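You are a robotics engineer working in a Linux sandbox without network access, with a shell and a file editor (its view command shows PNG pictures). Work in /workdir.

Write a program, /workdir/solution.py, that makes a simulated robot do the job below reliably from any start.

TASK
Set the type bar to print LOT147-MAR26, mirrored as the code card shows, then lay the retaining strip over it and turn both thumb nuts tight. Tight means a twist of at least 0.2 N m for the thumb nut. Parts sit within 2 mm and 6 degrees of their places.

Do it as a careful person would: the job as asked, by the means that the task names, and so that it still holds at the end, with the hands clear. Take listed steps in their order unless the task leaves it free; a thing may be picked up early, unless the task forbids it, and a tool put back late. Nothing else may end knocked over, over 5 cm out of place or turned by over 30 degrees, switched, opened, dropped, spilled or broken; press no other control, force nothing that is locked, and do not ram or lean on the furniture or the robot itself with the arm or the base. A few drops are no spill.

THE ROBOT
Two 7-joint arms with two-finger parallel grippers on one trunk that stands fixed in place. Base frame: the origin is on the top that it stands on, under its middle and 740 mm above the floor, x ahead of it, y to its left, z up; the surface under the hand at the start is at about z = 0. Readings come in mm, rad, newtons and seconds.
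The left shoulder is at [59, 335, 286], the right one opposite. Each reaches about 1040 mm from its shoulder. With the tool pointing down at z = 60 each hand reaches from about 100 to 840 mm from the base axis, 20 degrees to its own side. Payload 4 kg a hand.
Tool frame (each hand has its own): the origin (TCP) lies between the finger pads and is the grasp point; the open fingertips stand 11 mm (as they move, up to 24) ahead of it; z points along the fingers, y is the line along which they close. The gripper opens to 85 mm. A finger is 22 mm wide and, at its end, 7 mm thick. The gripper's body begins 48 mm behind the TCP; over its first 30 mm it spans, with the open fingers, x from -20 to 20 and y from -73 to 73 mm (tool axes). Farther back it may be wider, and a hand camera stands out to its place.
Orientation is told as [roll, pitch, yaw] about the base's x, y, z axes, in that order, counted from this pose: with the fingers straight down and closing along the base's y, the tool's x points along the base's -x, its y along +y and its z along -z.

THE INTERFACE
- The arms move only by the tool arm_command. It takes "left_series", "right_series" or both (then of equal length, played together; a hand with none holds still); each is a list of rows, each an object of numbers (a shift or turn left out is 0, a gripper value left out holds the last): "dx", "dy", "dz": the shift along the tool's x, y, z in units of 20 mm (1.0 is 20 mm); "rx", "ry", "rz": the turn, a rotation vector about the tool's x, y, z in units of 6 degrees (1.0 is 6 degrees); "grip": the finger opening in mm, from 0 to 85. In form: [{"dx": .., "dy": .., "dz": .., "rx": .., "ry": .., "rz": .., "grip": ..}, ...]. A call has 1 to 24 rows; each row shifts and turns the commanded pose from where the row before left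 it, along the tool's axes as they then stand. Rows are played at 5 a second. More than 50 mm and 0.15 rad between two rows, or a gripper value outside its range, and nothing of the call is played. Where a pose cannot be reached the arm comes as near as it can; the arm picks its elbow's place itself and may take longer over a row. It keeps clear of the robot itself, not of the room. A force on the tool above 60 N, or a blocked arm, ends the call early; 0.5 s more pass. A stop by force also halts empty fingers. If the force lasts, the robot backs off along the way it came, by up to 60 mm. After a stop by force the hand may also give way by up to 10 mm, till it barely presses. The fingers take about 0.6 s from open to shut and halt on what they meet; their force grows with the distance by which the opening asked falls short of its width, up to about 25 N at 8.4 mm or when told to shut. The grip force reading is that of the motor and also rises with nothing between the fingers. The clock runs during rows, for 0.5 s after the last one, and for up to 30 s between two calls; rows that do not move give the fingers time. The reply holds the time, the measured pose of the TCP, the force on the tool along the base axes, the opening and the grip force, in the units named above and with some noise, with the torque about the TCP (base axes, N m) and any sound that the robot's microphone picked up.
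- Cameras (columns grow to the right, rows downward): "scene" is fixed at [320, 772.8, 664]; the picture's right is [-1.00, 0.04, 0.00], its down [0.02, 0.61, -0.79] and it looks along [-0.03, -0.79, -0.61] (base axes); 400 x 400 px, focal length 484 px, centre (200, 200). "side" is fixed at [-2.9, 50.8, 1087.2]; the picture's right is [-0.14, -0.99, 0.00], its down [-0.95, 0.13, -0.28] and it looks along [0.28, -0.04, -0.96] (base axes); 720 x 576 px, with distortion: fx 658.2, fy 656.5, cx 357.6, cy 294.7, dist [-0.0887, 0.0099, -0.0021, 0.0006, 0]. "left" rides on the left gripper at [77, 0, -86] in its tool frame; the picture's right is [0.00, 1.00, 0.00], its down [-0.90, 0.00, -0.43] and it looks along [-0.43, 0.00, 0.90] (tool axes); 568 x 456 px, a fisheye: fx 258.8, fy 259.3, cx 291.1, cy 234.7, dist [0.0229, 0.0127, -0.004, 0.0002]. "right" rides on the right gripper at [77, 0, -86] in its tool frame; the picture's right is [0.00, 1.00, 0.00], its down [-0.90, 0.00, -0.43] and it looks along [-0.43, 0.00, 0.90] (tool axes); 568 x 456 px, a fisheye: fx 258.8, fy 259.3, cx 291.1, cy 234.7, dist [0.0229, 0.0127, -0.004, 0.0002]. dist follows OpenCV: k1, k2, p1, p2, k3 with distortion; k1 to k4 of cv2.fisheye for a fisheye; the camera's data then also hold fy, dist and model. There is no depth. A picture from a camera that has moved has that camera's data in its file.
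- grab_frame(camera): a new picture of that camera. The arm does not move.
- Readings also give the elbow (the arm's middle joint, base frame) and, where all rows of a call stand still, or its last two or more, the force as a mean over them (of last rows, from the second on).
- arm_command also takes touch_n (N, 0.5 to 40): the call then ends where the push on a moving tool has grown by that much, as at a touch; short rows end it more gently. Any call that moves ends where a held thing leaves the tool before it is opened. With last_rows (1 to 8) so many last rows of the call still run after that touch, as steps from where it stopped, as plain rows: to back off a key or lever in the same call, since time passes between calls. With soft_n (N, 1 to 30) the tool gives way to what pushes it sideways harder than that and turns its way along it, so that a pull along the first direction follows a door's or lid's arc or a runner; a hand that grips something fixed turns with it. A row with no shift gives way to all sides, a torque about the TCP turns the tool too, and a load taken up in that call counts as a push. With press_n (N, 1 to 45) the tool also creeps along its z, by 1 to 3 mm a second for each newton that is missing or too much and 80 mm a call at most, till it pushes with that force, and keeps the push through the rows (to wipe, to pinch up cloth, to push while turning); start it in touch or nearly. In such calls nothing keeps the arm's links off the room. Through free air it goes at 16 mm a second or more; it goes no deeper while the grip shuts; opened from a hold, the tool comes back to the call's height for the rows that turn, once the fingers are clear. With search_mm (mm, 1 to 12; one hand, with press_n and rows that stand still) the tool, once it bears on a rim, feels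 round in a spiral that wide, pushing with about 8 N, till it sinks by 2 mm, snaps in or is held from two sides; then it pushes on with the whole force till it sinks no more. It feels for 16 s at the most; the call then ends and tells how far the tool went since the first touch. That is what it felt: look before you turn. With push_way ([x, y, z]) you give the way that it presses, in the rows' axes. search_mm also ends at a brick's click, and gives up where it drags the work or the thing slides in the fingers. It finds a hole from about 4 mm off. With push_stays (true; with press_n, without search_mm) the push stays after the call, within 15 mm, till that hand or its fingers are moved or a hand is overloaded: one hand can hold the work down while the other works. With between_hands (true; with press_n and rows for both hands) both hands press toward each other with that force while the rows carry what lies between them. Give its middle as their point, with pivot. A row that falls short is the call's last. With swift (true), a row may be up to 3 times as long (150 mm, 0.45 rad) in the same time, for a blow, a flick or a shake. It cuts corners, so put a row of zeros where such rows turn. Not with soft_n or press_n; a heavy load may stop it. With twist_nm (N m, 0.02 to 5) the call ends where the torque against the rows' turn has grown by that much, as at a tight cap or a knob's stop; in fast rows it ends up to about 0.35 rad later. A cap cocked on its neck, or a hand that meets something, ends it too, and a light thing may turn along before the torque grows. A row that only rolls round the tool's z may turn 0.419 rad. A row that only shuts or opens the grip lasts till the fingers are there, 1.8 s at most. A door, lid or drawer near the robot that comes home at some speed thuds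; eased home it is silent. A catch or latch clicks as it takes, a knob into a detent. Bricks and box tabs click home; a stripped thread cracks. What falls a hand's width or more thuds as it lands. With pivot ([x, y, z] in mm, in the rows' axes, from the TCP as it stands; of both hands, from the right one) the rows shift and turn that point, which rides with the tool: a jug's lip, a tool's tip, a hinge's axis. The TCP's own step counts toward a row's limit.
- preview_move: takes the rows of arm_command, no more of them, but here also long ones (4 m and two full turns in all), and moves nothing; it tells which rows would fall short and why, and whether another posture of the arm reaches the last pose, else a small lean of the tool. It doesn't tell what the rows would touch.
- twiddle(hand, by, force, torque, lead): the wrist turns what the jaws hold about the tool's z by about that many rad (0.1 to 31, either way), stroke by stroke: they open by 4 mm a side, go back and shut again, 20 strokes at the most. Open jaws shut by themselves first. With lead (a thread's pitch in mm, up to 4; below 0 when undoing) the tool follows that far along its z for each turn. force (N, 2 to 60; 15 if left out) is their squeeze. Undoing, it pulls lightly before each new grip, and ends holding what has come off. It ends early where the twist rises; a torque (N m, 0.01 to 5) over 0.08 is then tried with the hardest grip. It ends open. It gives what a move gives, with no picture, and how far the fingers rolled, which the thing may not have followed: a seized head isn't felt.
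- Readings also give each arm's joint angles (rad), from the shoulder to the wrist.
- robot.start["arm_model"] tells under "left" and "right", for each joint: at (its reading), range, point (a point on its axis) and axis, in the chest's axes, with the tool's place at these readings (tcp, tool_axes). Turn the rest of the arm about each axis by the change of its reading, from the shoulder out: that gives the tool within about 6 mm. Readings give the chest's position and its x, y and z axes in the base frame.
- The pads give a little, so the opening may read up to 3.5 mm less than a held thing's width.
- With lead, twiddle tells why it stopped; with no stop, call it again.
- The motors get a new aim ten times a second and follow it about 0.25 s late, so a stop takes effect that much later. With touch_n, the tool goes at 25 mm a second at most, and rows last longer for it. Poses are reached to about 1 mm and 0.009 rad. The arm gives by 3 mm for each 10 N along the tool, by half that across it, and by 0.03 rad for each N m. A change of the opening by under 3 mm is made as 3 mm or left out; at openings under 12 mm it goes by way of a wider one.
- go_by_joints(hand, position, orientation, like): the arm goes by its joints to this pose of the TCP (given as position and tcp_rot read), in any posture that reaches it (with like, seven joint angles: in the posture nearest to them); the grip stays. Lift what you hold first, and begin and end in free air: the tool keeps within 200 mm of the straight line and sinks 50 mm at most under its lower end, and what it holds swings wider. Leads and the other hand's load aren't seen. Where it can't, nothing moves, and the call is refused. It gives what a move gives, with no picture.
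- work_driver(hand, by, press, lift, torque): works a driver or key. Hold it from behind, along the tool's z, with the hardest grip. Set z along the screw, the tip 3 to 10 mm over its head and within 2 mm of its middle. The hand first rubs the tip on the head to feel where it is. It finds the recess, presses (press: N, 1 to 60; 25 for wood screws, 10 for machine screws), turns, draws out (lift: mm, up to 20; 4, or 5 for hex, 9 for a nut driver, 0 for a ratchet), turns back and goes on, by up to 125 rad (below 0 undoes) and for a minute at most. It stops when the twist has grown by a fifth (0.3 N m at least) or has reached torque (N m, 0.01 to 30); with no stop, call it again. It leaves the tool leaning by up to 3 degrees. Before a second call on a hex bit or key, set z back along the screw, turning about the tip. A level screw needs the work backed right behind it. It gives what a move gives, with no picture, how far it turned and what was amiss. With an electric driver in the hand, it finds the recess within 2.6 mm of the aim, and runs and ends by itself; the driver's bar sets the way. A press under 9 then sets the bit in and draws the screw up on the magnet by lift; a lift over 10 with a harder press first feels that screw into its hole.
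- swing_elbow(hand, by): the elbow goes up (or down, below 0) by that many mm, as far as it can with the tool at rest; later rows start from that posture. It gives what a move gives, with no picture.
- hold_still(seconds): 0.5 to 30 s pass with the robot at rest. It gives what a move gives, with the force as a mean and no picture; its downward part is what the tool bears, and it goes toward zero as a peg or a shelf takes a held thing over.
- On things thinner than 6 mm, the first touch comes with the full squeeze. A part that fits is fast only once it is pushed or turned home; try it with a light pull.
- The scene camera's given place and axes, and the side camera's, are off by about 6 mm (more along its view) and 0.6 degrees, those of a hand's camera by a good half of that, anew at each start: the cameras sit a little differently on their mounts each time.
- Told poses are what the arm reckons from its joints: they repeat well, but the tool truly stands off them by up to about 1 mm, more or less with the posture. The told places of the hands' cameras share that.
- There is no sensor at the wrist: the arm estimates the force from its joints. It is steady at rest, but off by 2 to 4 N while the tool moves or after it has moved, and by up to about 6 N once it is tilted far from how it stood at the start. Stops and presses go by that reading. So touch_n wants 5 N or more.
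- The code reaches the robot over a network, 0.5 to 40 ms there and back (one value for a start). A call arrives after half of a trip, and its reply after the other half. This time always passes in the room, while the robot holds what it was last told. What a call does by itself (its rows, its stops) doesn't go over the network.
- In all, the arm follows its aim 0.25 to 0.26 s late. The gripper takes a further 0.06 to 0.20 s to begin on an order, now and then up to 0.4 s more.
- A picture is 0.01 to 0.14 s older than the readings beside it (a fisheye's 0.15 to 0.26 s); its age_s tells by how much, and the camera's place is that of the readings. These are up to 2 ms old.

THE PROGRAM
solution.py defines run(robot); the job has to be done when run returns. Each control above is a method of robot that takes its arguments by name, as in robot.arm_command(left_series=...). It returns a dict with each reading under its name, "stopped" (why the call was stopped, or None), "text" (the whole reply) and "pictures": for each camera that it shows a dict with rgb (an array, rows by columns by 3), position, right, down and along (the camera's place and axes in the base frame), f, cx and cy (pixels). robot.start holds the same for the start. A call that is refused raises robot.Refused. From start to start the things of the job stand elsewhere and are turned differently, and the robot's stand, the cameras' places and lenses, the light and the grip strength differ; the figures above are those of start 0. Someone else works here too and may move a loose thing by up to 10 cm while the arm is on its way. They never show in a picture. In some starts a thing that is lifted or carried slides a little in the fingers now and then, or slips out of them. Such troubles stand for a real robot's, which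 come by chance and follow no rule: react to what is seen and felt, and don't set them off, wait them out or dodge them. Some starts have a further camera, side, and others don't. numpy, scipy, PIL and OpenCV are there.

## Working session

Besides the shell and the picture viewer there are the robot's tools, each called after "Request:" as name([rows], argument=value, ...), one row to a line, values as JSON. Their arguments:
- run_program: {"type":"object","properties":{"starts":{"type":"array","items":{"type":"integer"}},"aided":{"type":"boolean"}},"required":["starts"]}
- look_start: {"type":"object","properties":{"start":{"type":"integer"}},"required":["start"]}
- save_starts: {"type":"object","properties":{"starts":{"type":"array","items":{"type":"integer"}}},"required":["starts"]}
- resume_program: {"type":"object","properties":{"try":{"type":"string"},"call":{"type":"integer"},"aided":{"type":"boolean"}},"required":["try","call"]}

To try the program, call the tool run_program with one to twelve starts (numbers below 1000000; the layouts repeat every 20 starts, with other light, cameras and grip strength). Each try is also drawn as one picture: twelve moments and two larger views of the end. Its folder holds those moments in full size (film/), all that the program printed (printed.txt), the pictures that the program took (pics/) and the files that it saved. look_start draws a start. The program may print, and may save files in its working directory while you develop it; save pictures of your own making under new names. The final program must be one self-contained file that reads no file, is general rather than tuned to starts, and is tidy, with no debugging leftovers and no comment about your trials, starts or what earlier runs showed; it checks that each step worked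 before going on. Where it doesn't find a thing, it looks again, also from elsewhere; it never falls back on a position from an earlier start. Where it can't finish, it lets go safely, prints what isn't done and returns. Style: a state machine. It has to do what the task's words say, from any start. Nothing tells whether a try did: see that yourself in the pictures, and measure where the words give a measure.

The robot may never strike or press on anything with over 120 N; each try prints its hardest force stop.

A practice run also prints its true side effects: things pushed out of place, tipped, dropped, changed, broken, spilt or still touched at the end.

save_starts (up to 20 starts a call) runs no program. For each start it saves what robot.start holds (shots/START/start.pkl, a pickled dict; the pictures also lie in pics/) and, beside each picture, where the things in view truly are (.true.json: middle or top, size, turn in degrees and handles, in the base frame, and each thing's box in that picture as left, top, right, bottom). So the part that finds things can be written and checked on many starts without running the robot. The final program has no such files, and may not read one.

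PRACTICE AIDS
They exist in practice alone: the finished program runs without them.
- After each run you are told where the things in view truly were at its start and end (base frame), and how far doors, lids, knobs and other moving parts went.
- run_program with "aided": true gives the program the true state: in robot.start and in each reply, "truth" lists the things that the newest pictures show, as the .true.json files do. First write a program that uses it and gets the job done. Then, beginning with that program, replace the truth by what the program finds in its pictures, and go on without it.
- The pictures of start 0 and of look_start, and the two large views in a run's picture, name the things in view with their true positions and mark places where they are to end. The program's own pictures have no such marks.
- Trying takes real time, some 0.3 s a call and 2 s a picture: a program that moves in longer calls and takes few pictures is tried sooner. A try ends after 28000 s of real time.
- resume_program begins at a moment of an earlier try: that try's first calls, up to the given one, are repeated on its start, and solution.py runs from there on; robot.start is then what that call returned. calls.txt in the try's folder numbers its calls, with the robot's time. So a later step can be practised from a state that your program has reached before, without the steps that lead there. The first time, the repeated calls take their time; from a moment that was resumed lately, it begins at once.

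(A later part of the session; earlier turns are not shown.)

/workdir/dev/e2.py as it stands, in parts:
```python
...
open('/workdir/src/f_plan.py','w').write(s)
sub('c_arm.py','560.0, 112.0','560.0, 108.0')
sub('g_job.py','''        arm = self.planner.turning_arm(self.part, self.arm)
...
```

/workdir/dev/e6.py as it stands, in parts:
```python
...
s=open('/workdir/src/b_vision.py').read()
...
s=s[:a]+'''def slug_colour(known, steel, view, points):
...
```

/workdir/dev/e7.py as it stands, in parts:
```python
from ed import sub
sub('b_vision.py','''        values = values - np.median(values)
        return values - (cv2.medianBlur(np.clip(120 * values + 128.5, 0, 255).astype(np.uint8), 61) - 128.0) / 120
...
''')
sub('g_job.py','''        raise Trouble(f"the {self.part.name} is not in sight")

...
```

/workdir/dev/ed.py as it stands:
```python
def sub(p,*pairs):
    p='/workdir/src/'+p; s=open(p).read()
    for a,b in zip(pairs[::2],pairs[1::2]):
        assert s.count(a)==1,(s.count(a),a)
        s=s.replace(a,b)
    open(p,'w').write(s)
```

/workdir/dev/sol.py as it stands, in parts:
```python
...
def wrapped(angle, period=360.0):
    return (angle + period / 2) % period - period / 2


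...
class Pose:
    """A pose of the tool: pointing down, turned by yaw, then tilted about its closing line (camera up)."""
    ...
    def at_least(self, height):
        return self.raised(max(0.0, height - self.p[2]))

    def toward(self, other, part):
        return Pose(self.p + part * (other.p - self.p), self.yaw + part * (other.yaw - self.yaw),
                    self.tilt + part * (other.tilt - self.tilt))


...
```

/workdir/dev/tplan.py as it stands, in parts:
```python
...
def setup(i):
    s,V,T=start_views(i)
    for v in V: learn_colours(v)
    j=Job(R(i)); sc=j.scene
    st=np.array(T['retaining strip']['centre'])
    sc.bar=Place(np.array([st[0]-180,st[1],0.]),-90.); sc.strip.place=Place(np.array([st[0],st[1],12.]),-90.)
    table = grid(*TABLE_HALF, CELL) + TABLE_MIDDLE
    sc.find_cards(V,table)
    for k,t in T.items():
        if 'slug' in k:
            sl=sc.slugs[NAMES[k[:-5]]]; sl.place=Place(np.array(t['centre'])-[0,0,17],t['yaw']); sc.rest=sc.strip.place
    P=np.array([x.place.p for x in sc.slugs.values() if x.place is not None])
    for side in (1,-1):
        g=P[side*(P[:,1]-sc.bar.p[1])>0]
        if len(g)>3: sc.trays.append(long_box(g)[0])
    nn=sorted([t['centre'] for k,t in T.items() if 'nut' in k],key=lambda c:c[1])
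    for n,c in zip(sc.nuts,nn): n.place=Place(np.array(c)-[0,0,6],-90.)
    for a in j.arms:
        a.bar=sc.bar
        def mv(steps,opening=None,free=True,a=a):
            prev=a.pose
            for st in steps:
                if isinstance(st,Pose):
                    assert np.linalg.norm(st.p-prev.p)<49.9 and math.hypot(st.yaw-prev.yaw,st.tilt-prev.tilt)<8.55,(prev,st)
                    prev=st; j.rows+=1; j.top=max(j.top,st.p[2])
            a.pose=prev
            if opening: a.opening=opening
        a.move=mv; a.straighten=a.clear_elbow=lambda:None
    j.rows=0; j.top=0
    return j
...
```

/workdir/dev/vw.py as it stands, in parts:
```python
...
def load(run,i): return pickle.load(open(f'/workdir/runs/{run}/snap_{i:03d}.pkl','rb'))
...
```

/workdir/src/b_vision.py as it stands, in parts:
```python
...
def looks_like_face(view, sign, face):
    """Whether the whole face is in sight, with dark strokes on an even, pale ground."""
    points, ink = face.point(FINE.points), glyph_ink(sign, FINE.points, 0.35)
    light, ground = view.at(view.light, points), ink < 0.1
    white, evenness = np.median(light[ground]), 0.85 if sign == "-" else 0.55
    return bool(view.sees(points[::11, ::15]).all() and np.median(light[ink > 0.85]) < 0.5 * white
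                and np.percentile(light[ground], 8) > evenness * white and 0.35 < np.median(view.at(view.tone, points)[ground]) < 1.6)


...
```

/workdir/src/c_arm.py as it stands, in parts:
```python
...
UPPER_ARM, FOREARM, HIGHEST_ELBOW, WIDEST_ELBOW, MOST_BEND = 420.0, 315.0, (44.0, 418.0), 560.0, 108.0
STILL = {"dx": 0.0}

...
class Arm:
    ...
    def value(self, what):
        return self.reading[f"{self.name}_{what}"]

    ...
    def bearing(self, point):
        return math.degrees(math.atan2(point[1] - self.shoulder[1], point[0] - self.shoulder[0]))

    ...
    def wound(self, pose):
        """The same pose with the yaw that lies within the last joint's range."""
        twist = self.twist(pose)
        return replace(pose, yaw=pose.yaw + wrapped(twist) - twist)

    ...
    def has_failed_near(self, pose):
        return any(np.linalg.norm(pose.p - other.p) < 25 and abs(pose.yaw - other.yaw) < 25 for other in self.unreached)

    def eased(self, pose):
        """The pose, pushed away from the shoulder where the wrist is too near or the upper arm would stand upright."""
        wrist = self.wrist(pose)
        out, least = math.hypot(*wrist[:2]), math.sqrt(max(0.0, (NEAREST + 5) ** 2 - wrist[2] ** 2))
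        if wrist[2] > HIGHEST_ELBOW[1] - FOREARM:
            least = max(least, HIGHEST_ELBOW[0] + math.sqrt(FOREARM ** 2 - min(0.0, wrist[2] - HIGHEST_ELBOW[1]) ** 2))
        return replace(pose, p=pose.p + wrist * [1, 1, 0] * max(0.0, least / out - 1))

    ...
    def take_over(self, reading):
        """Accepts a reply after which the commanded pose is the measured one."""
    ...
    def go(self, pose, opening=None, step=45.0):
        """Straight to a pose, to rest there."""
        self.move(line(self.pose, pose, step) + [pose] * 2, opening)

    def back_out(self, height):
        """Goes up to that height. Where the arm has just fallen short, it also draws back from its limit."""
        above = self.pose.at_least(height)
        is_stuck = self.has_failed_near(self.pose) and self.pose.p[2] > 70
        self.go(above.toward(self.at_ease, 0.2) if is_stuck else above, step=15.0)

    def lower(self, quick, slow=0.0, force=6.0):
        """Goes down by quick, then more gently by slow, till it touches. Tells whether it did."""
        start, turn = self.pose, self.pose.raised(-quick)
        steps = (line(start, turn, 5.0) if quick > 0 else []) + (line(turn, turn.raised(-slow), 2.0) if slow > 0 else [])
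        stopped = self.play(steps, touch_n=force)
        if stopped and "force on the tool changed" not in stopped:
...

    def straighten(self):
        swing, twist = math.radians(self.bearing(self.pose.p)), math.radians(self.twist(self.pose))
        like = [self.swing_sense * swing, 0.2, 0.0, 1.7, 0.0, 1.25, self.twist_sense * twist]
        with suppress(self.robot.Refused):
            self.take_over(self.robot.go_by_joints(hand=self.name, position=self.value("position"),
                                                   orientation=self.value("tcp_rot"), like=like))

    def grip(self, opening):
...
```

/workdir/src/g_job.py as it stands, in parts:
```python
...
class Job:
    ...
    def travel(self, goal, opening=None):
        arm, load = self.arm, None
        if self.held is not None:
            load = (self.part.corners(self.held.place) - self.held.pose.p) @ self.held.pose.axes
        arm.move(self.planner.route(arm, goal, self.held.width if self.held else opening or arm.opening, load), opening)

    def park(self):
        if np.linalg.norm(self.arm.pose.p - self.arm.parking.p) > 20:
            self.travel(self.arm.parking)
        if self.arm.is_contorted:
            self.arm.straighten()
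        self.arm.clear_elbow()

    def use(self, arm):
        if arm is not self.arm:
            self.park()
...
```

```bash
cd /workdir/runs; head -24 029_start81/log.txt | cut -c1-420; head -12 029_start81/calls.txt | cut -c1-250; cat ../dev/t61.out
```

```text
      call 2 arm_command r [409.3, -398.2, 332.4] F [-0.3, -0.7, -1.1] w 85.2  {'right hand out of reach, approached as far as the arm can': 'row 7 (row 7: joint 6, 7 at its end (1 is at the shoulder); short by 5.0 mm and 0.07 rad)'} ('q', [2.143, -1.072, 0.935, 1.684, 0.932, 2.051, 3.058], [264.8, -633.9, 490.9])
      call 3 arm_command r [409.4, -398.1, 332.6] F [-0.4, -0.7, -1.1] w 85.2   ('q', [2.143, -1.07, 0.939, 1.682, 0.932, 2.053, 3.056], [266.0, -633.8, 491.9])
      call 4 arm_command r [408.4, -394.8, 330.3] F [0.2, -1.1, -0.8] w 85.2  {'right hand out of reach, approached as far as the arm can': 'row 1 (row 1: joint 6, 7 at its end (1 is at the shoulder); short by 8.0 mm and 0.087 rad)'} ('q', [2.15, -1.073, 0.937, 1.693, 0.93, 2.049, 3.06], [267.0, -633.2, 490.9])
   !! Trouble('the right hand could not reach its aim')
2 v2 t9 c0 r recover: 
      call 5 arm_command r [408.4, -394.9, 330.3] F [0.3, -1.0, -0.9] w 85.2   ('q', [2.149, -1.073, 0.937, 1.693, 0.93, 2.049, 3.06], [267.0, -633.2, 490.9])
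      call 6 arm_command r [408.5, -392.0, 328.3] F [0.2, -0.7, -0.4] w 85.2  {'right hand out of reach, approached as far as the arm can': 'row 1 (row 1: joint 6, 7 at its end (1 is at the shoulder); short by 8.0 mm and 0.087 rad)'} ('q', [2.157, -1.077, 0.937, 1.7, 0.93, 2.046, 3.067], [270.1, -632.0, 490.0])
   !! Trouble('the right hand could not reach its aim')
4 v2 t10 c0 r recover: 
      call 7 arm_command r [408.5, -392.1, 328.4] F [0.2, -0.6, -0.4] w 85.2   ('q', [2.157, -1.077, 0.937, 1.7, 0.93, 2.046, 3.067], [270.1, -632.0, 490.0])
      call 8 arm_command r [407.3, -389.8, 327.6] F [0.3, -0.8, -1.4] w 85.2  {'right hand out of reach, approached as far as the arm can': 'row 1 (row 1: joint 6, 7 at its end (1 is at the shoulder); short by 9.0 mm and 0.105 rad)'} ('q', [2.159, -1.077, 0.935, 1.707, 0.929, 2.042, 3.065], [270.9, -631.9, 490.1])
   !! Trouble('the right hand could not reach its aim')
6 v2 t12 c0 r recover: 
      call 9 arm_command r [407.3, -389.9, 327.5] F [0.2, -0.8, -1.4] w 85.2   ('q', [2.159, -1.077, 0.935, 1.705, 0.929, 2.042, 3.067], [270.9, -631.9, 490.1])
      call 10 arm_command r [406.2, -387.9, 326.3] F [0.1, 0.1, -2.7] w 85.2  {'right hand out of reach, approached as far as the arm can': 'row 1 (row 1: joint 6, 7 at its end (1 is at the shoulder); short by 9.0 mm and 0.105 rad)'} ('q', [2.169, -1.087, 0.923, 1.712, 0.93, 2.053, 3.056], [275.0, -631.2, 485.8])
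   !! Trouble('the right hand could not reach its aim')
8 v2 t13 c0 r recover: 
      call 11 arm_command r [406.3, -388.1, 326.4] F [0.1, 0.1, -2.4] w 85.2   ('q', [2.169, -1.087, 0.925, 1.712, 0.93, 2.053, 3.056], [275.0, -631.2, 485.8])
      call 12 arm_command r [406.1, -386.2, 324.8] F [-0.4, -0.8, -3.0] w 85.2  {'right hand out of reach, approached as far as the arm can': 'row 1 (row 1: joint 6, 7 at its end (1 is at the shoulder); short by 9.0 mm and 0.105 rad)'} ('q', [2.173, -1.091, 0.92, 1.723, 0.934, 2.047, 3.06], [276.0, -631.0, 485.1])
   !! Trouble('the right hand could not reach its aim')
10 v2 t15 c0 r recover: 
      call 13 arm_command r [406.1, -386.3, 324.9] F [-0.5, -0.8, -3.0] w 85.2   ('q', [2.171, -1.091, 0.92, 1.723, 0.934, 2.047, 3.061], [276.0, -631.0, 485.1])
      call 14 arm_command r [406.2, -384.9, 323.6] F [-0.5, -0.9, -2.0] w 85.2  {'right hand out of reach, approached as far as the arm can': 'row 1 (row 1: joint 6, 7 at its end (1 is at the shoulder); short by 8.0 mm and 0.105 rad)'} ('q', [2.176, -1.093, 0.922, 1.726, 0.934, 2.046, 3.063], [278.0, -631.1, 483.9])
   !! Trouble('the right hand could not reach its aim')
1 5.6 s arm_command
2 7.6 s arm_command
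3 8.3 s arm_command
4 9.0 s arm_command
5 9.7 s arm_command
6 10.4 s arm_command
7 11.1 s arm_command
8 11.8 s arm_command
9 12.5 s arm_command
10 13.3 s arm_command
11 14.0 s arm_command
12 14.7 s arm_command
814 true tones [0.42   0.4272 0.548  0.67   0.81  ]
(False, 0.41, 0.89, '-', '028_start56/view_061.pkl', [209.0, -108.0])
(False, 0.48, 0.96, '5', '028_start59/view_016.pkl', [300.0, -348.0])
(False, 0.49, 0.94, '5', '023_start67/view_021.pkl', [283.0, -296.0])
(False, 0.51, 0.94, '5', '015_start46/view_029.pkl', [336.0, -288.0])
(False, 0.51, 0.92, '5', '015_start47/view_021.pkl', [284.0, -296.0])
(False, 0.53, 0.95, '5', '015_start54/view_021.pkl', [286.0, -348.0])
(False, 0.55, 0.94, '5', '028_start58/view_021.pkl', [354.0, -275.0])
(False, 0.56, 0.94, '5', '028_start96/view_036.pkl', [274.0, -292.0])
(False, 0.57, 0.93, '5', '028_start99/view_021.pkl', [300.0, -347.0])
(False, 0.63, 0.94, '5', '015_start51/view_021.pkl', [424.0, -369.0])
(False, 0.64, 0.94, '5', '015_start44/view_116.pkl', [427.0, -361.0])
(False, 0.65, 0.94, '5', '015_start44/view_056.pkl', [427.0, -360.0])
(False, 0.65, 0.95, '5', '023_start70/view_021.pkl', [362.0, -347.0])
(False, 0.67, 0.95, '5', '015_start49/view_021.pkl', [396.0, -372.0])
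(False, 0.68, 0.93, '5', '015_start51/view_015.pkl', [424.0, -369.0])
(False, 0.68, 0.83, '-', '015_start53/view_029.pkl', [244.0, -136.0])
(False, 0.68, 0.92, 'F', '028_start59/view_028.pkl', [254.0, -383.0])
(False, 0.68, 0.88, 'F', '028_start99/view_021.pkl', [254.0, -381.0])
(False, 0.69, 0.96, '5', '028_start96/view_016.pkl', [274.0, -292.0])
(False, 0.7, 0.96, '5', '015_start44/view_078.pkl', [427.0, -360.0])
(False, 0.71, 0.97, '5', '015_start44/view_100.pkl', [427.0, -360.0])
(False, 0.71, 0.95, '5', '015_start44/view_108.pkl', [427.0, -360.0])
(False, 0.71, 0.96, '5', '028_start58/view_015.pkl', [356.0, -274.0])
(False, 0.72, 0.95, '5', '015_start53/view_025.pkl', [416.0, -351.0])
(False, 0.73, 0.96, '5', '015_start44/view_034.pkl', [427.0, -361.0])
(False, 0.73, 0.95, '5', '015_start53/view_015.pkl', [416.0, -351.0])
(False, 0.74, 0.94, 'F', '028_start59/view_016.pkl', [254.0, -382.0])
(False, 0.75, 0.93, 'F', '015_start54/view_021.pkl', [228.0, -355.0])
(False, 0.75, 0.93, '5', '023_start69/view_015.pkl', [396.0, -372.0])
(False, 0.75, 0.92, 'F', '028_start58/view_021.pkl', [300.0, -297.0])
(False, 0.76, 0.95, '5', '023_start69/view_021.pkl', [396.0, -372.0])
(False, 0.77, 0.95, '5', '015_start41/view_016.pkl', [329.0, -420.0])
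(False, 0.77, 0.92, '5', '015_start46/view_023.pkl', [336.0, -289.0])
(False, 0.77, 0.92, 'F', '023_start67/view_021.pkl', [225.0, -292.0])
(False, 0.77, 0.96, '5', '023_start68/view_036.pkl', [416.0, -414.0])
(False, 0.77, 0.95, '5', '028_start99/view_015.pkl', [301.0, -347.0])
(False, 0.78, 0.97, '5', '015_start52/view_052.pkl', [420.0, -338.0])
(False, 0.78, 0.97, '3', '028_start56/view_031.pkl', [294.0, 200.0])
(False, 0.78, 0.92, '-', '028_start99/view_025.pkl', [399.0, -86.0])
(False, 0.79, 0.92, 'F', '015_start46/view_029.pkl', [278.0, -287.0])
(False, 0.79, 0.91, 'F', '015_start55/view_017.pkl', [221.0, -386.0])
(False, 0.79, 0.96, '5', '015_start55/view_039.pkl', [280.0, -391.0])
(False, 0.79, 0.87, 'F', '028_start56/view_015.pkl', [217.0, -304.0])
(False, 0.8, 0.87, 'F', '015_start45/view_016.pkl', [229.0, -392.0])
(False, 0.8, 0.96, '5', '015_start49/view_015.pkl', [396.0, -372.0])
(False, 0.8, 0.94, '5', '015_start50/view_036.pkl', [362.0, -347.0])
(False, 0.8, 0.9, '-', '023_start68/view_064.pkl', [449.0, -150.0])
(False, 0.8, 0.97, '3', '028_start57/view_014.pkl', [290.0, 160.0])
(False, 0.8, 0.92, 'F', '028_start57/view_016.pkl', [352.0, -385.0])
(False, 0.8, 0.95, '5', '028_start57/view_040.pkl', [408.0, -369.0])
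(False, 0.81, 0.96, '5', '015_start41/view_022.pkl', [329.0, -420.0])
(False, 0.81, 0.96, '3', '015_start44/view_014.pkl', [348.0, 156.0])
(False, 0.81, 0.96, '3', '015_start44/view_040.pkl', [348.0, 157.0])
(False, 0.81, 0.95, '3', '015_start44/view_130.pkl', [348.0, 157.0])
(False, 0.81, 0.91, 'F', '015_start47/view_015.pkl', [224.0, -292.0])
(False, 0.81, 0.9, 'F', '015_start47/view_021.pkl', [226.0, -292.0])
(False, 0.81, 0.98, '3', '015_start49/view_051.pkl', [379.0, 162.0])
(False, 0.81, 0.93, 'F', '028_start56/view_021.pkl', [217.0, -305.0])
(False, 0.82, 0.96, '3', '015_start44/view_048.pkl', [348.0, 156.0])
(False, 0.82, 0.96, '3', '015_start44/view_062.pkl', [348.0, 156.0])
(False, 0.82, 0.96, '3', '015_start44/view_070.pkl', [348.0, 156.0])
(False, 0.82, 0.95, '3', '015_start44/view_084.pkl', [348.0, 156.0])
(False, 0.82, 0.96, '3', '015_start44/view_092.pkl', [348.0, 157.0])
(False, 0.82, 0.95, '3', '015_start44/view_122.pkl', [348.0, 157.0])
(False, 0.82, 0.96, '3', '015_start49/view_031.pkl', [378.0, 162.0])
(False, 0.82, 0.9, 'F', '015_start50/view_016.pkl', [305.0, -336.0])
(False, 0.82, 0.95, '3', '023_start69/view_031.pkl', [379.0, 162.0])
(False, 0.82, 0.95, '3', '023_start70/view_031.pkl', [300.0, 212.0])
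(False, 0.82, 0.93, 'F', '028_start96/view_016.pkl', [217.0, -305.0])
(False, 0.83, 0.92, 'F', '015_start44/view_016.pkl', [369.0, -368.0])
(False, 0.83, 0.97, '3', '028_start56/view_051.pkl', [294.0, 200.0])
(False, 0.83, 0.96, '3', '028_start58/view_031.pkl', [381.0, 235.0])
(False, 0.84, 0.96, '3', '015_start50/view_014.pkl', [299.0, 212.0])
(False, 0.84, 0.96, '3', '015_start52/view_030.pkl', [371.0, 162.0])
(False, 0.84, 0.88, 'F', '023_start68/view_016.pkl', [358.0, -417.0])
(False, 0.84, 0.94, '3', '028_start58/view_051.pkl', [381.0, 235.0])
(False, 0.85, 0.97, '3', '015_start41/view_034.pkl', [303.0, 142.0])
(False, 0.85, 0.9, '-', '015_start44/view_064.pkl', [433.0, 7.0])
(False, 0.85, 0.92, '-', '015_start44/view_072.pkl', [433.0, 3.0])
(False, 0.85, 0.97, '3', '015_start46/view_083.pkl', [401.0, 212.0])
(False, 0.85, 0.97, '3', '015_start54/view_053.pkl', [353.0, 138.0])
(False, 0.85, 0.83, 'F', '023_start67/view_015.pkl', [225.0, -293.0])
(False, 0.85, 0.95, '3', '023_start69/view_051.pkl', [379.0, 162.0])
(False, 0.85, 0.97, '3', '023_start70/view_053.pkl', [301.0, 211.0])
(False, 0.85, 0.97, '3', '028_start96/view_014.pkl', [294.0, 200.0])
(False, 0.86, 0.96, '3', '015_start46/view_039.pkl', [402.0, 212.0])
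(False, 0.86, 0.96, '3', '015_start54/view_031.pkl', [353.0, 137.0])
(False, 0.86, 0.92, 'F', '015_start55/view_015.pkl', [222.0, -386.0])
(False, 0.86, 0.96, '3', '023_start67/view_031.pkl', [305.0, 256.0])
(False, 0.86, 0.97, '3', '023_start67/view_053.pkl', [305.0, 256.0])
(False, 0.86, 0.95, '3', '028_start99/view_035.pkl', [335.0, 144.0])
(False, 0.86, 0.97, '3', '028_start99/view_057.pkl', [335.0, 144.0])
(False, 0.87, 0.97, '3', '015_start41/view_014.pkl', [303.0, 142.0])
(False, 0.87, 0.97, '3', '015_start41/view_054.pkl', [302.0, 143.0])
(False, 0.87, 0.93, '3', '015_start53/view_039.pkl', [303.0, 192.0])
(False, 0.87, 0.81, 'F', '015_start54/view_015.pkl', [228.0, -355.0])
(False, 0.87, 0.98, '3', '023_start68/view_014.pkl', [287.0, 97.0])
(False, 0.87, 0.92, 'F', '023_start70/view_015.pkl', [305.0, -337.0])
(False, 0.87, 0.96, '5', '028_start56/view_021.pkl', [273.0, -292.0])
(False, 0.87, 0.97, '3', '028_start59/view_014.pkl', [335.0, 143.0])
(False, 0.87, 0.97, '3', '028_start59/view_026.pkl', [335.0, 143.0])
(False, 0.88, 0.88, 'L', '015_start41/view_024.pkl', [251.0, -188.0])
(False, 0.88, 0.97, '3', '015_start45/view_014.pkl', [246.0, 116.0])
(False, 0.88, 0.97, '3', '015_start46/view_059.pkl', [401.0, 212.0])
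(False, 0.88, 0.97, '3', '015_start51/view_031.pkl', [299.0, 189.0])
(False, 0.88, 0.97, '3', '015_start51/view_051.pkl', [299.0, 189.0])
(False, 0.88, 0.91, 'F', '015_start52/view_032.pkl', [363.0, -322.0])
(False, 0.88, 0.96, '3', '028_start59/view_038.pkl', [335.0, 143.0])
(False, 0.89, 0.89, 'L', '015_start41/view_066.pkl', [251.0, -188.0])
(False, 0.89, 0.95, '3', '015_start47/view_031.pkl', [305.0, 257.0])
(False, 0.89, 0.92, '3', '015_start53/view_059.pkl', [303.0, 192.0])
(False, 0.89, 0.97, '3', '028_start59/view_060.pkl', [335.0, 143.0])
(False, 0.9, 0.93, '3', '015_start47/view_053.pkl', [305.0, 257.0])
(False, 0.91, 0.91, '-', '015_start44/view_124.pkl', [433.0, -17.0])
(False, 0.92, 0.92, 'F', '015_start45/view_040.pkl', [230.0, -392.0])
(False, 0.92, 0.85, '1', '015_start54/view_073.pkl', [201.0, -91.0])
(False, 0.92, 0.85, '1', '015_start54/view_073.pkl', [201.0, -91.0])
(False, 0.92, 0.85, '4', '015_start54/view_073.pkl', [201.0, -72.0])
(False, 0.92, 0.85, '4', '015_start54/view_079.pkl', [201.0, -73.0])
(False, 0.92, 0.9, 'L', '015_start55/view_041.pkl', [201.0, -138.0])
(False, 0.93, 0.93, '7', '015_start54/view_073.pkl', [202.0, -53.0])
(False, 0.93, 0.91, 'L', '015_start54/view_073.pkl', [200.0, -150.0])
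(False, 0.93, 0.93, '7', '015_start54/view_079.pkl', [201.0, -53.0])
(False, 0.93, 0.85, '1', '015_start54/view_079.pkl', [201.0, -92.0])
(False, 0.93, 0.87, 'A', '028_start59/view_038.pkl', [514.0, 113.0])
(False, 0.93, 0.88, 'A', '028_start99/view_035.pkl', [513.0, 113.0])
(False, 0.94, 0.93, 'T', '015_start54/view_073.pkl', [202.0, -111.0])
(False, 0.95, 0.89, '-', '015_start44/view_124.pkl', [433.0, 1.0])
(False, 0.95, 0.97, '-', '015_start54/view_079.pkl', [203.0, -154.0])
(False, 0.95, 0.94, 'T', '015_start54/view_079.pkl', [202.0, -111.0])
(False, 0.99, 0.79, '5', '028_start96/view_046.pkl', [479.0, 302.0])
(False, 1.0, 0.86, '-', '015_start44/view_094.pkl', [275.0, 50.0])
(False, 1.02, 0.8, '5', '028_start56/view_071.pkl', [478.0, 299.0])
```

Request:
save_starts(starts=[81])

```text
shots/81: start.pkl, pics/000_scene.true.json, pics/000_right.true.json, pics/000_left.true.json, pics/000_side.true.json
```

```bash
cd /workdir/dev; python - <<'E'
from ed import sub
sub('b_vision.py','and 0.35 < np.median','and 0.22 < np.median')
E
python - <<'E'
import pickle,glob,numpy as np
for i in list(range(0,20))+[81]:
    try: s=pickle.load(open(f'/workdir/shots/{i}/start.pkl','rb'))
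    except Exception as e: print(i,e); continue
    print(i,s['right_position'],s['right_joint angles'],s['right_elbow'],'|',s['left_position'],s['left_joint angles'])
print(s['arm_model']['right']['range'])
E
```

```text
0 [415.4, -197.5, 341.1] [-0.513, 0.387, -1.244, 1.541, 0.368, 1.477, 2.398] [189.0, -414.0, 678.0] | [426.0, 172.9, 288.8] [-0.127, 0.314, -0.707, 1.627, 0.211, 1.279, 2.524]
1 [354.3, -293.0, 338.5] [1.95, -0.569, 1.166, 1.813, 0.518, 1.574, 2.295] [149.9, -533.0, 644.0] | [450.6, 90.2, 275.6] [0.22, 0.431, -0.496, 1.468, 0.208, 1.295, 2.409]
2 [461.0, -288.1, 283.7] [-0.744, 0.684, -1.491, 1.614, 0.684, 1.485, 2.349] [244.0, -515.0, 616.1] | [446.6, 109.0, 271.1] [0.152, 0.412, -0.536, 1.52, 0.216, 1.271, 2.426]
3 [456.6, -294.1, 342.3] [-0.761, 0.55, -1.424, 1.478, 0.543, 1.574, 2.503] [207.9, -486.0, 648.0] | [421.6, 183.9, 273.2] [-0.264, 0.346, -0.867, 1.684, 0.278, 1.239, 2.475]
4 [494.9, -225.2, 272.7] [-0.424, 0.59, -1.107, 1.501, 0.532, 1.379, 2.424] [264.8, -433.1, 639.0] | [361.3, 105.2, 358.4] [0.328, 0.171, -0.375, 1.517, 0.063, 1.464, 2.436]
5 [455.7, -395.4, 356.4] [0.62, 0.304, 1.087, 1.485, -0.269, 1.513, -2.677] [171.9, -260.9, 686.0] | [450.1, 94.1, 301.7] [0.204, 0.412, -0.513, 1.414, 0.202, 1.37, 2.419]
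6 [488.4, -239.7, 309.9] [-0.478, 0.545, -1.145, 1.443, 0.494, 1.466, 2.478] [244.2, -435.9, 649.0] | [429.2, 164.8, 262.9] [-0.063, 0.342, -0.649, 1.669, 0.218, 1.204, 2.505]
7 [360.6, -107.1, 364.2] [0.36, 0.162, -0.332, 1.506, 0.052, 1.482, 2.45] [124.0, -312.1, 701.1] | [402.0, 223.9, 340.1] [-0.705, 0.452, -1.487, 1.602, 0.452, 1.506, 2.337]
8 [364.1, -281.3, 345.5] [2.011, -0.552, 1.211, 1.768, 0.513, 1.585, 2.293] [160.1, -521.1, 647.2] | [458.8, 29.4, 364.6] [0.602, 0.459, -0.073, 1.079, 0.033, 1.606, 2.473]
9 [386.8, -249.1, 360.7] [2.166, -0.487, 1.363, 1.656, 0.476, 1.592, 2.323] [175.8, -483.0, 660.9] | [445.6, 113.1, 282.1] [0.133, 0.396, -0.55, 1.508, 0.211, 1.295, 2.436]
10 [488.2, -239.1, 297.8] [-0.469, 0.541, -1.115, 1.475, 0.487, 1.426, 2.482] [245.0, -434.0, 649.1] | [435.8, 146.7, 259.7] [0.012, 0.368, -0.607, 1.635, 0.222, 1.204, 2.475]
11 [473.5, -265.1, 324.0] [-0.63, 0.592, -1.367, 1.466, 0.581, 1.545, 2.433] [239.0, -474.2, 638.1] | [439.0, 136.9, 277.3] [0.061, 0.365, -0.572, 1.573, 0.204, 1.265, 2.477]
12 [473.0, -268.1, 322.3] [-0.642, 0.586, -1.36, 1.475, 0.574, 1.534, 2.438] [235.9, -475.0, 640.2] | [429.0, 165.9, 353.4] [0.0, 0.264, -0.557, 1.445, 0.138, 1.473, 2.588]
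13 [482.2, -251.7, 267.8] [-0.55, 0.6, -1.211, 1.569, 0.569, 1.37, 2.423] [253.0, -460.1, 636.1] | [436.8, 146.2, 295.0] [0.126, 0.314, -0.445, 1.555, 0.141, 1.302, 2.55]
14 [445.7, -311.9, 319.9] [-0.855, 0.627, -1.553, 1.578, 0.627, 1.555, 2.433] [210.2, -519.9, 629.9] | [366.9, 83.6, 352.4] [0.412, 0.213, -0.333, 1.484, 0.07, 1.456, 2.398]
15 [465.0, -282.8, 361.9] [-0.677, 0.494, -1.307, 1.398, 0.478, 1.599, 2.56] [205.1, -460.0, 658.9] | [446.5, 110.0, 266.1] [0.208, 0.398, -0.445, 1.536, 0.178, 1.246, 2.463]
16 [435.5, -148.3, 255.1] [-0.01, 0.379, -0.641, 1.646, 0.241, 1.197, 2.457] [212.0, -338.0, 677.9] | [432.8, 155.9, 268.2] [-0.021, 0.349, -0.625, 1.635, 0.215, 1.227, 2.494]
17 [491.9, -231.5, 309.8] [-0.412, 0.51, -1.033, 1.429, 0.436, 1.443, 2.524] [240.0, -418.1, 656.1] | [449.9, 95.8, 265.2] [0.197, 0.435, -0.513, 1.503, 0.222, 1.264, 2.407]
18 [367.5, -79.0, 363.6] [0.469, 0.215, -0.272, 1.442, 0.058, 1.494, 2.402] [140.9, -294.9, 696.9] | [489.6, 236.1, 285.9] [-0.51, 0.635, -1.269, 1.494, 0.607, 1.456, 2.37]
19 [458.7, -291.7, 355.6] [-0.737, 0.513, -1.374, 1.436, 0.503, 1.592, 2.546] [201.1, -473.1, 656.0] | [369.5, 71.5, 337.7] [0.476, 0.237, -0.281, 1.497, 0.066, 1.415, 2.381]
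81 [418.2, -347.8, 333.2] [2.037, -0.688, 1.321, 1.674, 0.663, 1.646, 2.417] [186.9, -560.0, 615.0] | [452.3, 82.0, 305.1] [0.325, 0.405, -0.36, 1.382, 0.141, 1.379, 2.454]
[[-3.05433, 3.05433], [-2.19911, 2.19911], [-3.05433, 3.05433], [0.03491, 2.53073], [-3.05433, 3.05433], [-2.04204, 2.04204], [-3.05433, 3.05433]]
```

```bash
cd /workdir/dev; python - <<'E'
from ed import sub
sub('c_arm.py','''        above = self.pose.at_least(height)
        is_stuck = self.has_failed_near(self.pose) and self.pose.p[2] > 70
        self.go(above.toward(self.at_ease, 0.2) if is_stuck else above, step=15.0)
''','''        is_stuck = self.has_failed_near(self.pose) and self.pose.p[2] > 70
        if is_stuck and self.is_contorted:
            with suppress(Trouble):
                self.go(self.pose.at_least(SWING_HEIGHT), step=15.0)
            self.straighten(SWING_HEIGHT / 2)
        above = self.pose.at_least(height)
        self.go(above.toward(self.at_ease, 0.2) if is_stuck else above, step=15.0)
''',
'''    def straighten(self):
        swing, twist = math.radians(self.bearing(self.pose.p)), math.radians(self.twist(self.pose))
        like = [self.swing_sense * swing, 0.2, 0.0, 1.7, 0.0, 1.25, self.twist_sense * twist]
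        with suppress(self.robot.Refused):
            self.take_over(self.robot.go_by_joints(hand=self.name, position=self.value("position"),
                                                   orientation=self.value("tcp_rot"), like=like))
''','''    def straighten(self, least_height=SWING_HEIGHT):
        """Brings a contorted arm into its usual posture, if the hand is high enough to swing about."""
        if not self.is_contorted or self.pose.p[2] < least_height:
            return
        pose = self.eased(self.wound(Pose(self.pose.p, self.pose.yaw).at_least(SWING_HEIGHT)))
        swing, twist = math.radians(self.bearing(pose.p)), math.radians(np.clip(self.twist(pose), -150, 150))
        like = [self.swing_sense * swing, 0.2, 0.0, 1.7, 0.0, 1.25, self.twist_sense * twist]
        with suppress(self.robot.Refused):
            self.take_over(self.robot.go_by_joints(hand=self.name, position=pose.p.tolist(), like=like,
                                                   orientation=[0.0, 0.0, wrapped(swing + twist + math.pi, 2 * math.pi)]))
''',
'''STILL = {"dx": 0.0}''','''SWING_HEIGHT, STILL = 280.0, {"dx": 0.0}''')
sub('g_job.py','''        if np.linalg.norm(self.arm.pose.p - self.arm.parking.p) > 20:
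            self.travel(self.arm.parking)
        if self.arm.is_contorted:
            self.arm.straighten()
''','''        self.arm.straighten()
        if np.linalg.norm(self.arm.pose.p - self.arm.parking.p) > 20:
            self.travel(self.arm.parking)
        self.arm.straighten()
''')
E
sed -i 's/a.straighten=a.clear_elbow=lambda:None/a.straighten=a.clear_elbow=lambda *x:None/' tplan.py
cd ../runs; for s in 80 83; do echo == $s; grep -n -A14 'DROP' 029_start$s/log.txt | grep -v "^[0-9]*-      call\|calibrate" | tail -32 | cut -c1-210; done
```

```text
== 80
31-90 v34 t199 c8 l examine_lump:slug O (90.0, 0.0) [282.7, 47.6, 0.0]@210.0 [311.7, 172.6, 110.0]@90.0 q [0.614, 0.312, 0.075, 2.271, -0.044, 0.56, 1.063] true [('letter o slug', [282.0, 47.0, 7.0], -149.0, 90
32-96 v37 t214 c1 l pick_up:fallen slug [282.7, 47.6, 30.8]@120.0 final False w 34.0
--
70:   DROP at [246.6, 2.4, 66.0]@-90.7
71-   lies [([304.0, 3.0, 12.0], -85.0, 158)]
72-198 v58 t373 c0 l recover:retaining strip 
73-      strip [214.0, 3.0, 34.0]@-90.0 [-0.   0.1] 0.58
74-      strip [214.0, 3.0, 34.0]@-90.0 [-0.   0.1] 0.58
75-      sits False target [214.7, 0.4, 34.0]@-90.0 seen None
76-      strip [212.9, -9.0, 34.0]@-89.9 [0. 0.] 0.56
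77-      strip [212.9, -9.0, 34.0]@-89.9 [0. 0.] 0.56
78-      sits False target [214.7, 0.4, 34.0]@-90.0 seen None
79-201 v58 t376 c1 l check_seat:retaining strip [394.4, -0.0, 12.0]@-89.9 true [([304.0, 3.0, 12.0], -85.0, 158)]
80-205 v60 t391 c12 r survey:retaining strip bar [214.9, 0.5, 0.0]@-90.2 strip [306.0, 3.6, 12.0]@-84.4 nuts ['None', '[473.5, -121.5, 0.0]@-90.2'] specks 12
82-      strip [305.6, 5.0, 7.1]@-84.8 [21.5 -0.6] 1.00
83-      strip [305.6, 4.4, 7.2]@-84.9 [21.2 -0.1] 0.96
84-214 v64 t410 c1 r find_part:retaining strip [305.6, 4.4, 0.0]@-84.9 true [([304.0, 3.0, 12.0], -85.0, 158)]
--
92:   DROP at [221.7, 7.2, 66.0]@-94.1
93-   lies [([264.0, -1.0, 10.0], -90.0, 164)]
94-238 v70 t441 c0 r recover:retaining strip 
95-      strip [214.6, -2.2, 34.0]@-90.3 [-0.  0.] 0.62
96-      strip [214.6, -2.2, 34.0]@-90.3 [-0.  0.] 0.62
97-      sits False target [214.9, 0.5, 34.0]@-90.2 seen None
98-      strip [216.0, -2.1, 34.0]@-90.2 [-0.   0.1] 0.58
99-      strip [216.0, -2.1, 34.0]@-90.2 [-0.   0.1] 0.58
100-      sits False target [214.9, 0.5, 34.0]@-90.2 seen None
101-241 v70 t444 c1 r check_seat:retaining strip [395.2, -2.6, 12.0]@-90.2 true [([264.0, -1.0, 10.0], -90.0, 164)]
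102-245 v72 t460 c9 l survey:retaining strip bar [214.9, 0.5, 0.0]@-90.2 strip [262.5, 0.0, 12.0]@-90.0 nuts ['[473.5, -123.0, 0.0]@-90.2', '[310.0, 25.5, 0.0]@-90.2'] specks 12
104-      strip [262.9, -0.8, 6.3]@-90.0 [-15.3  -0.1] 1.00
105-      strip [262.0, -0.5, 6.2]@-90.2 [-17.9  -0.4] 0.82
106-254 v76 t477 c1 l find_part:retaining strip [262.0, -0.5, 0.0]@-90.2 true [([264.0, -1.0, 10.0], -90.0, 164)]
== 83
19:   DROP at [215.3, -86.3, 66.0]@-91.7
20-   lies [([213.0, -112.0, 41.0], 84.0, 90)]
21-68 v25 t150 c0 l recover:slug O 
22-      sits False target [215.0, -126.2, 22.0]@-90.1 seen None
23-      sits False target [215.0, -126.2, 22.0]@-90.1 seen None
24-71 v25 t152 c0 l check_seat:slug O [232.1, -299.9, 4.0]@-75.6 true [([213.0, -112.0, 41.0], 84.0, 90)]
25-75 v27 t168 c10 r survey:slug O bar [214.4, -49.8, 0.0]@-90.0 strip [393.8, -50.0, 12.0]@-90.0 nuts ['[292.0, -75.0, 0.0]@-90.0', '[149.5, 49.5, 0.0]@-90.0'] specks 13
27-84 v31 t184 c2 l search:slug O LTMA-1367 specks 5 lumps []
28-87 v32 t192 c1 r search:slug O LTMARF-1234567 specks 0 lumps []
29-90 v33 t211 c1 r search_bar:slug O LTMARF-1234567 specks 0 lumps [[215.0, -107.0]]
30-      silhouette 0.63 1 [212.4, -110.8, 34.0]@255.0
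31-      silhouette 0.68 1 [213.4, -110.8, 34.0]@250.0
32-98 v36 t216 c6 r examine_lump:slug O (90.0, 0.0) [213.4, -110.8, 34.0]@250.0 [240.4, -118.8, 110.0]@270.0 q [0.754, 0.288, -0.124, 2.318, 0.066, 0.539, 0.641] true [('letter o slug', [213.0, -112.0, 41.0], 8
33-104 v39 t232 c1 r pick_up:fallen slug [213.4, -110.8, 65.7]@70.0 final False w 23.9
--
71:   DROP at [229.9, -52.0, 66.0]@-90.4
72-   lies [([260.0, -54.0, 11.0], -90.0, 18)]
73-206 v60 t400 c0 r recover:retaining strip 
74-      strip [214.5, -52.5, 34.0]@-90.1 [0. 0.] 0.65
75-      strip [214.5, -52.5, 34.0]@-90.1 [0. 0.] 0.65
76-      sits False target [214.4, -49.8, 34.0]@-90.0 seen None
77-      strip [215.8, -52.2, 34.0]@-90.1 [-0.   0.1] 0.57
78-      strip [215.8, -52.2, 34.0]@-90.1 [-0.   0.1] 0.57
79-      sits False target [214.4, -49.8, 34.0]@-90.0 seen None
80-209 v60 t403 c1 r check_seat:retaining strip [394.7, -49.7, 12.0]@-90.1 true [([260.0, -54.0, 11.0], -90.0, 18)]
81-213 v62 t418 c9 l survey:retaining strip bar [214.4, -49.8, 0.0]@-90.0 strip [257.5, -53.8, 12.0]@-90.0 nuts ['[293.5, -75.0, 0.0]@-90.0', '[149.5, 49.5, 0.0]@-90.0'] specks 12
83-      strip [258.7, -53.4, 6.7]@-90.0 [-19.2  -0.6] 1.00
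84-      strip [258.5, -53.5, 7.2]@-89.9 [-18.8  -0.2] 0.97
85-222 v66 t434 c1 l find_part:retaining strip [258.5, -53.5, 0.0]@-89.9 true [([260.0, -54.0, 11.0], -90.0, 18)]
```

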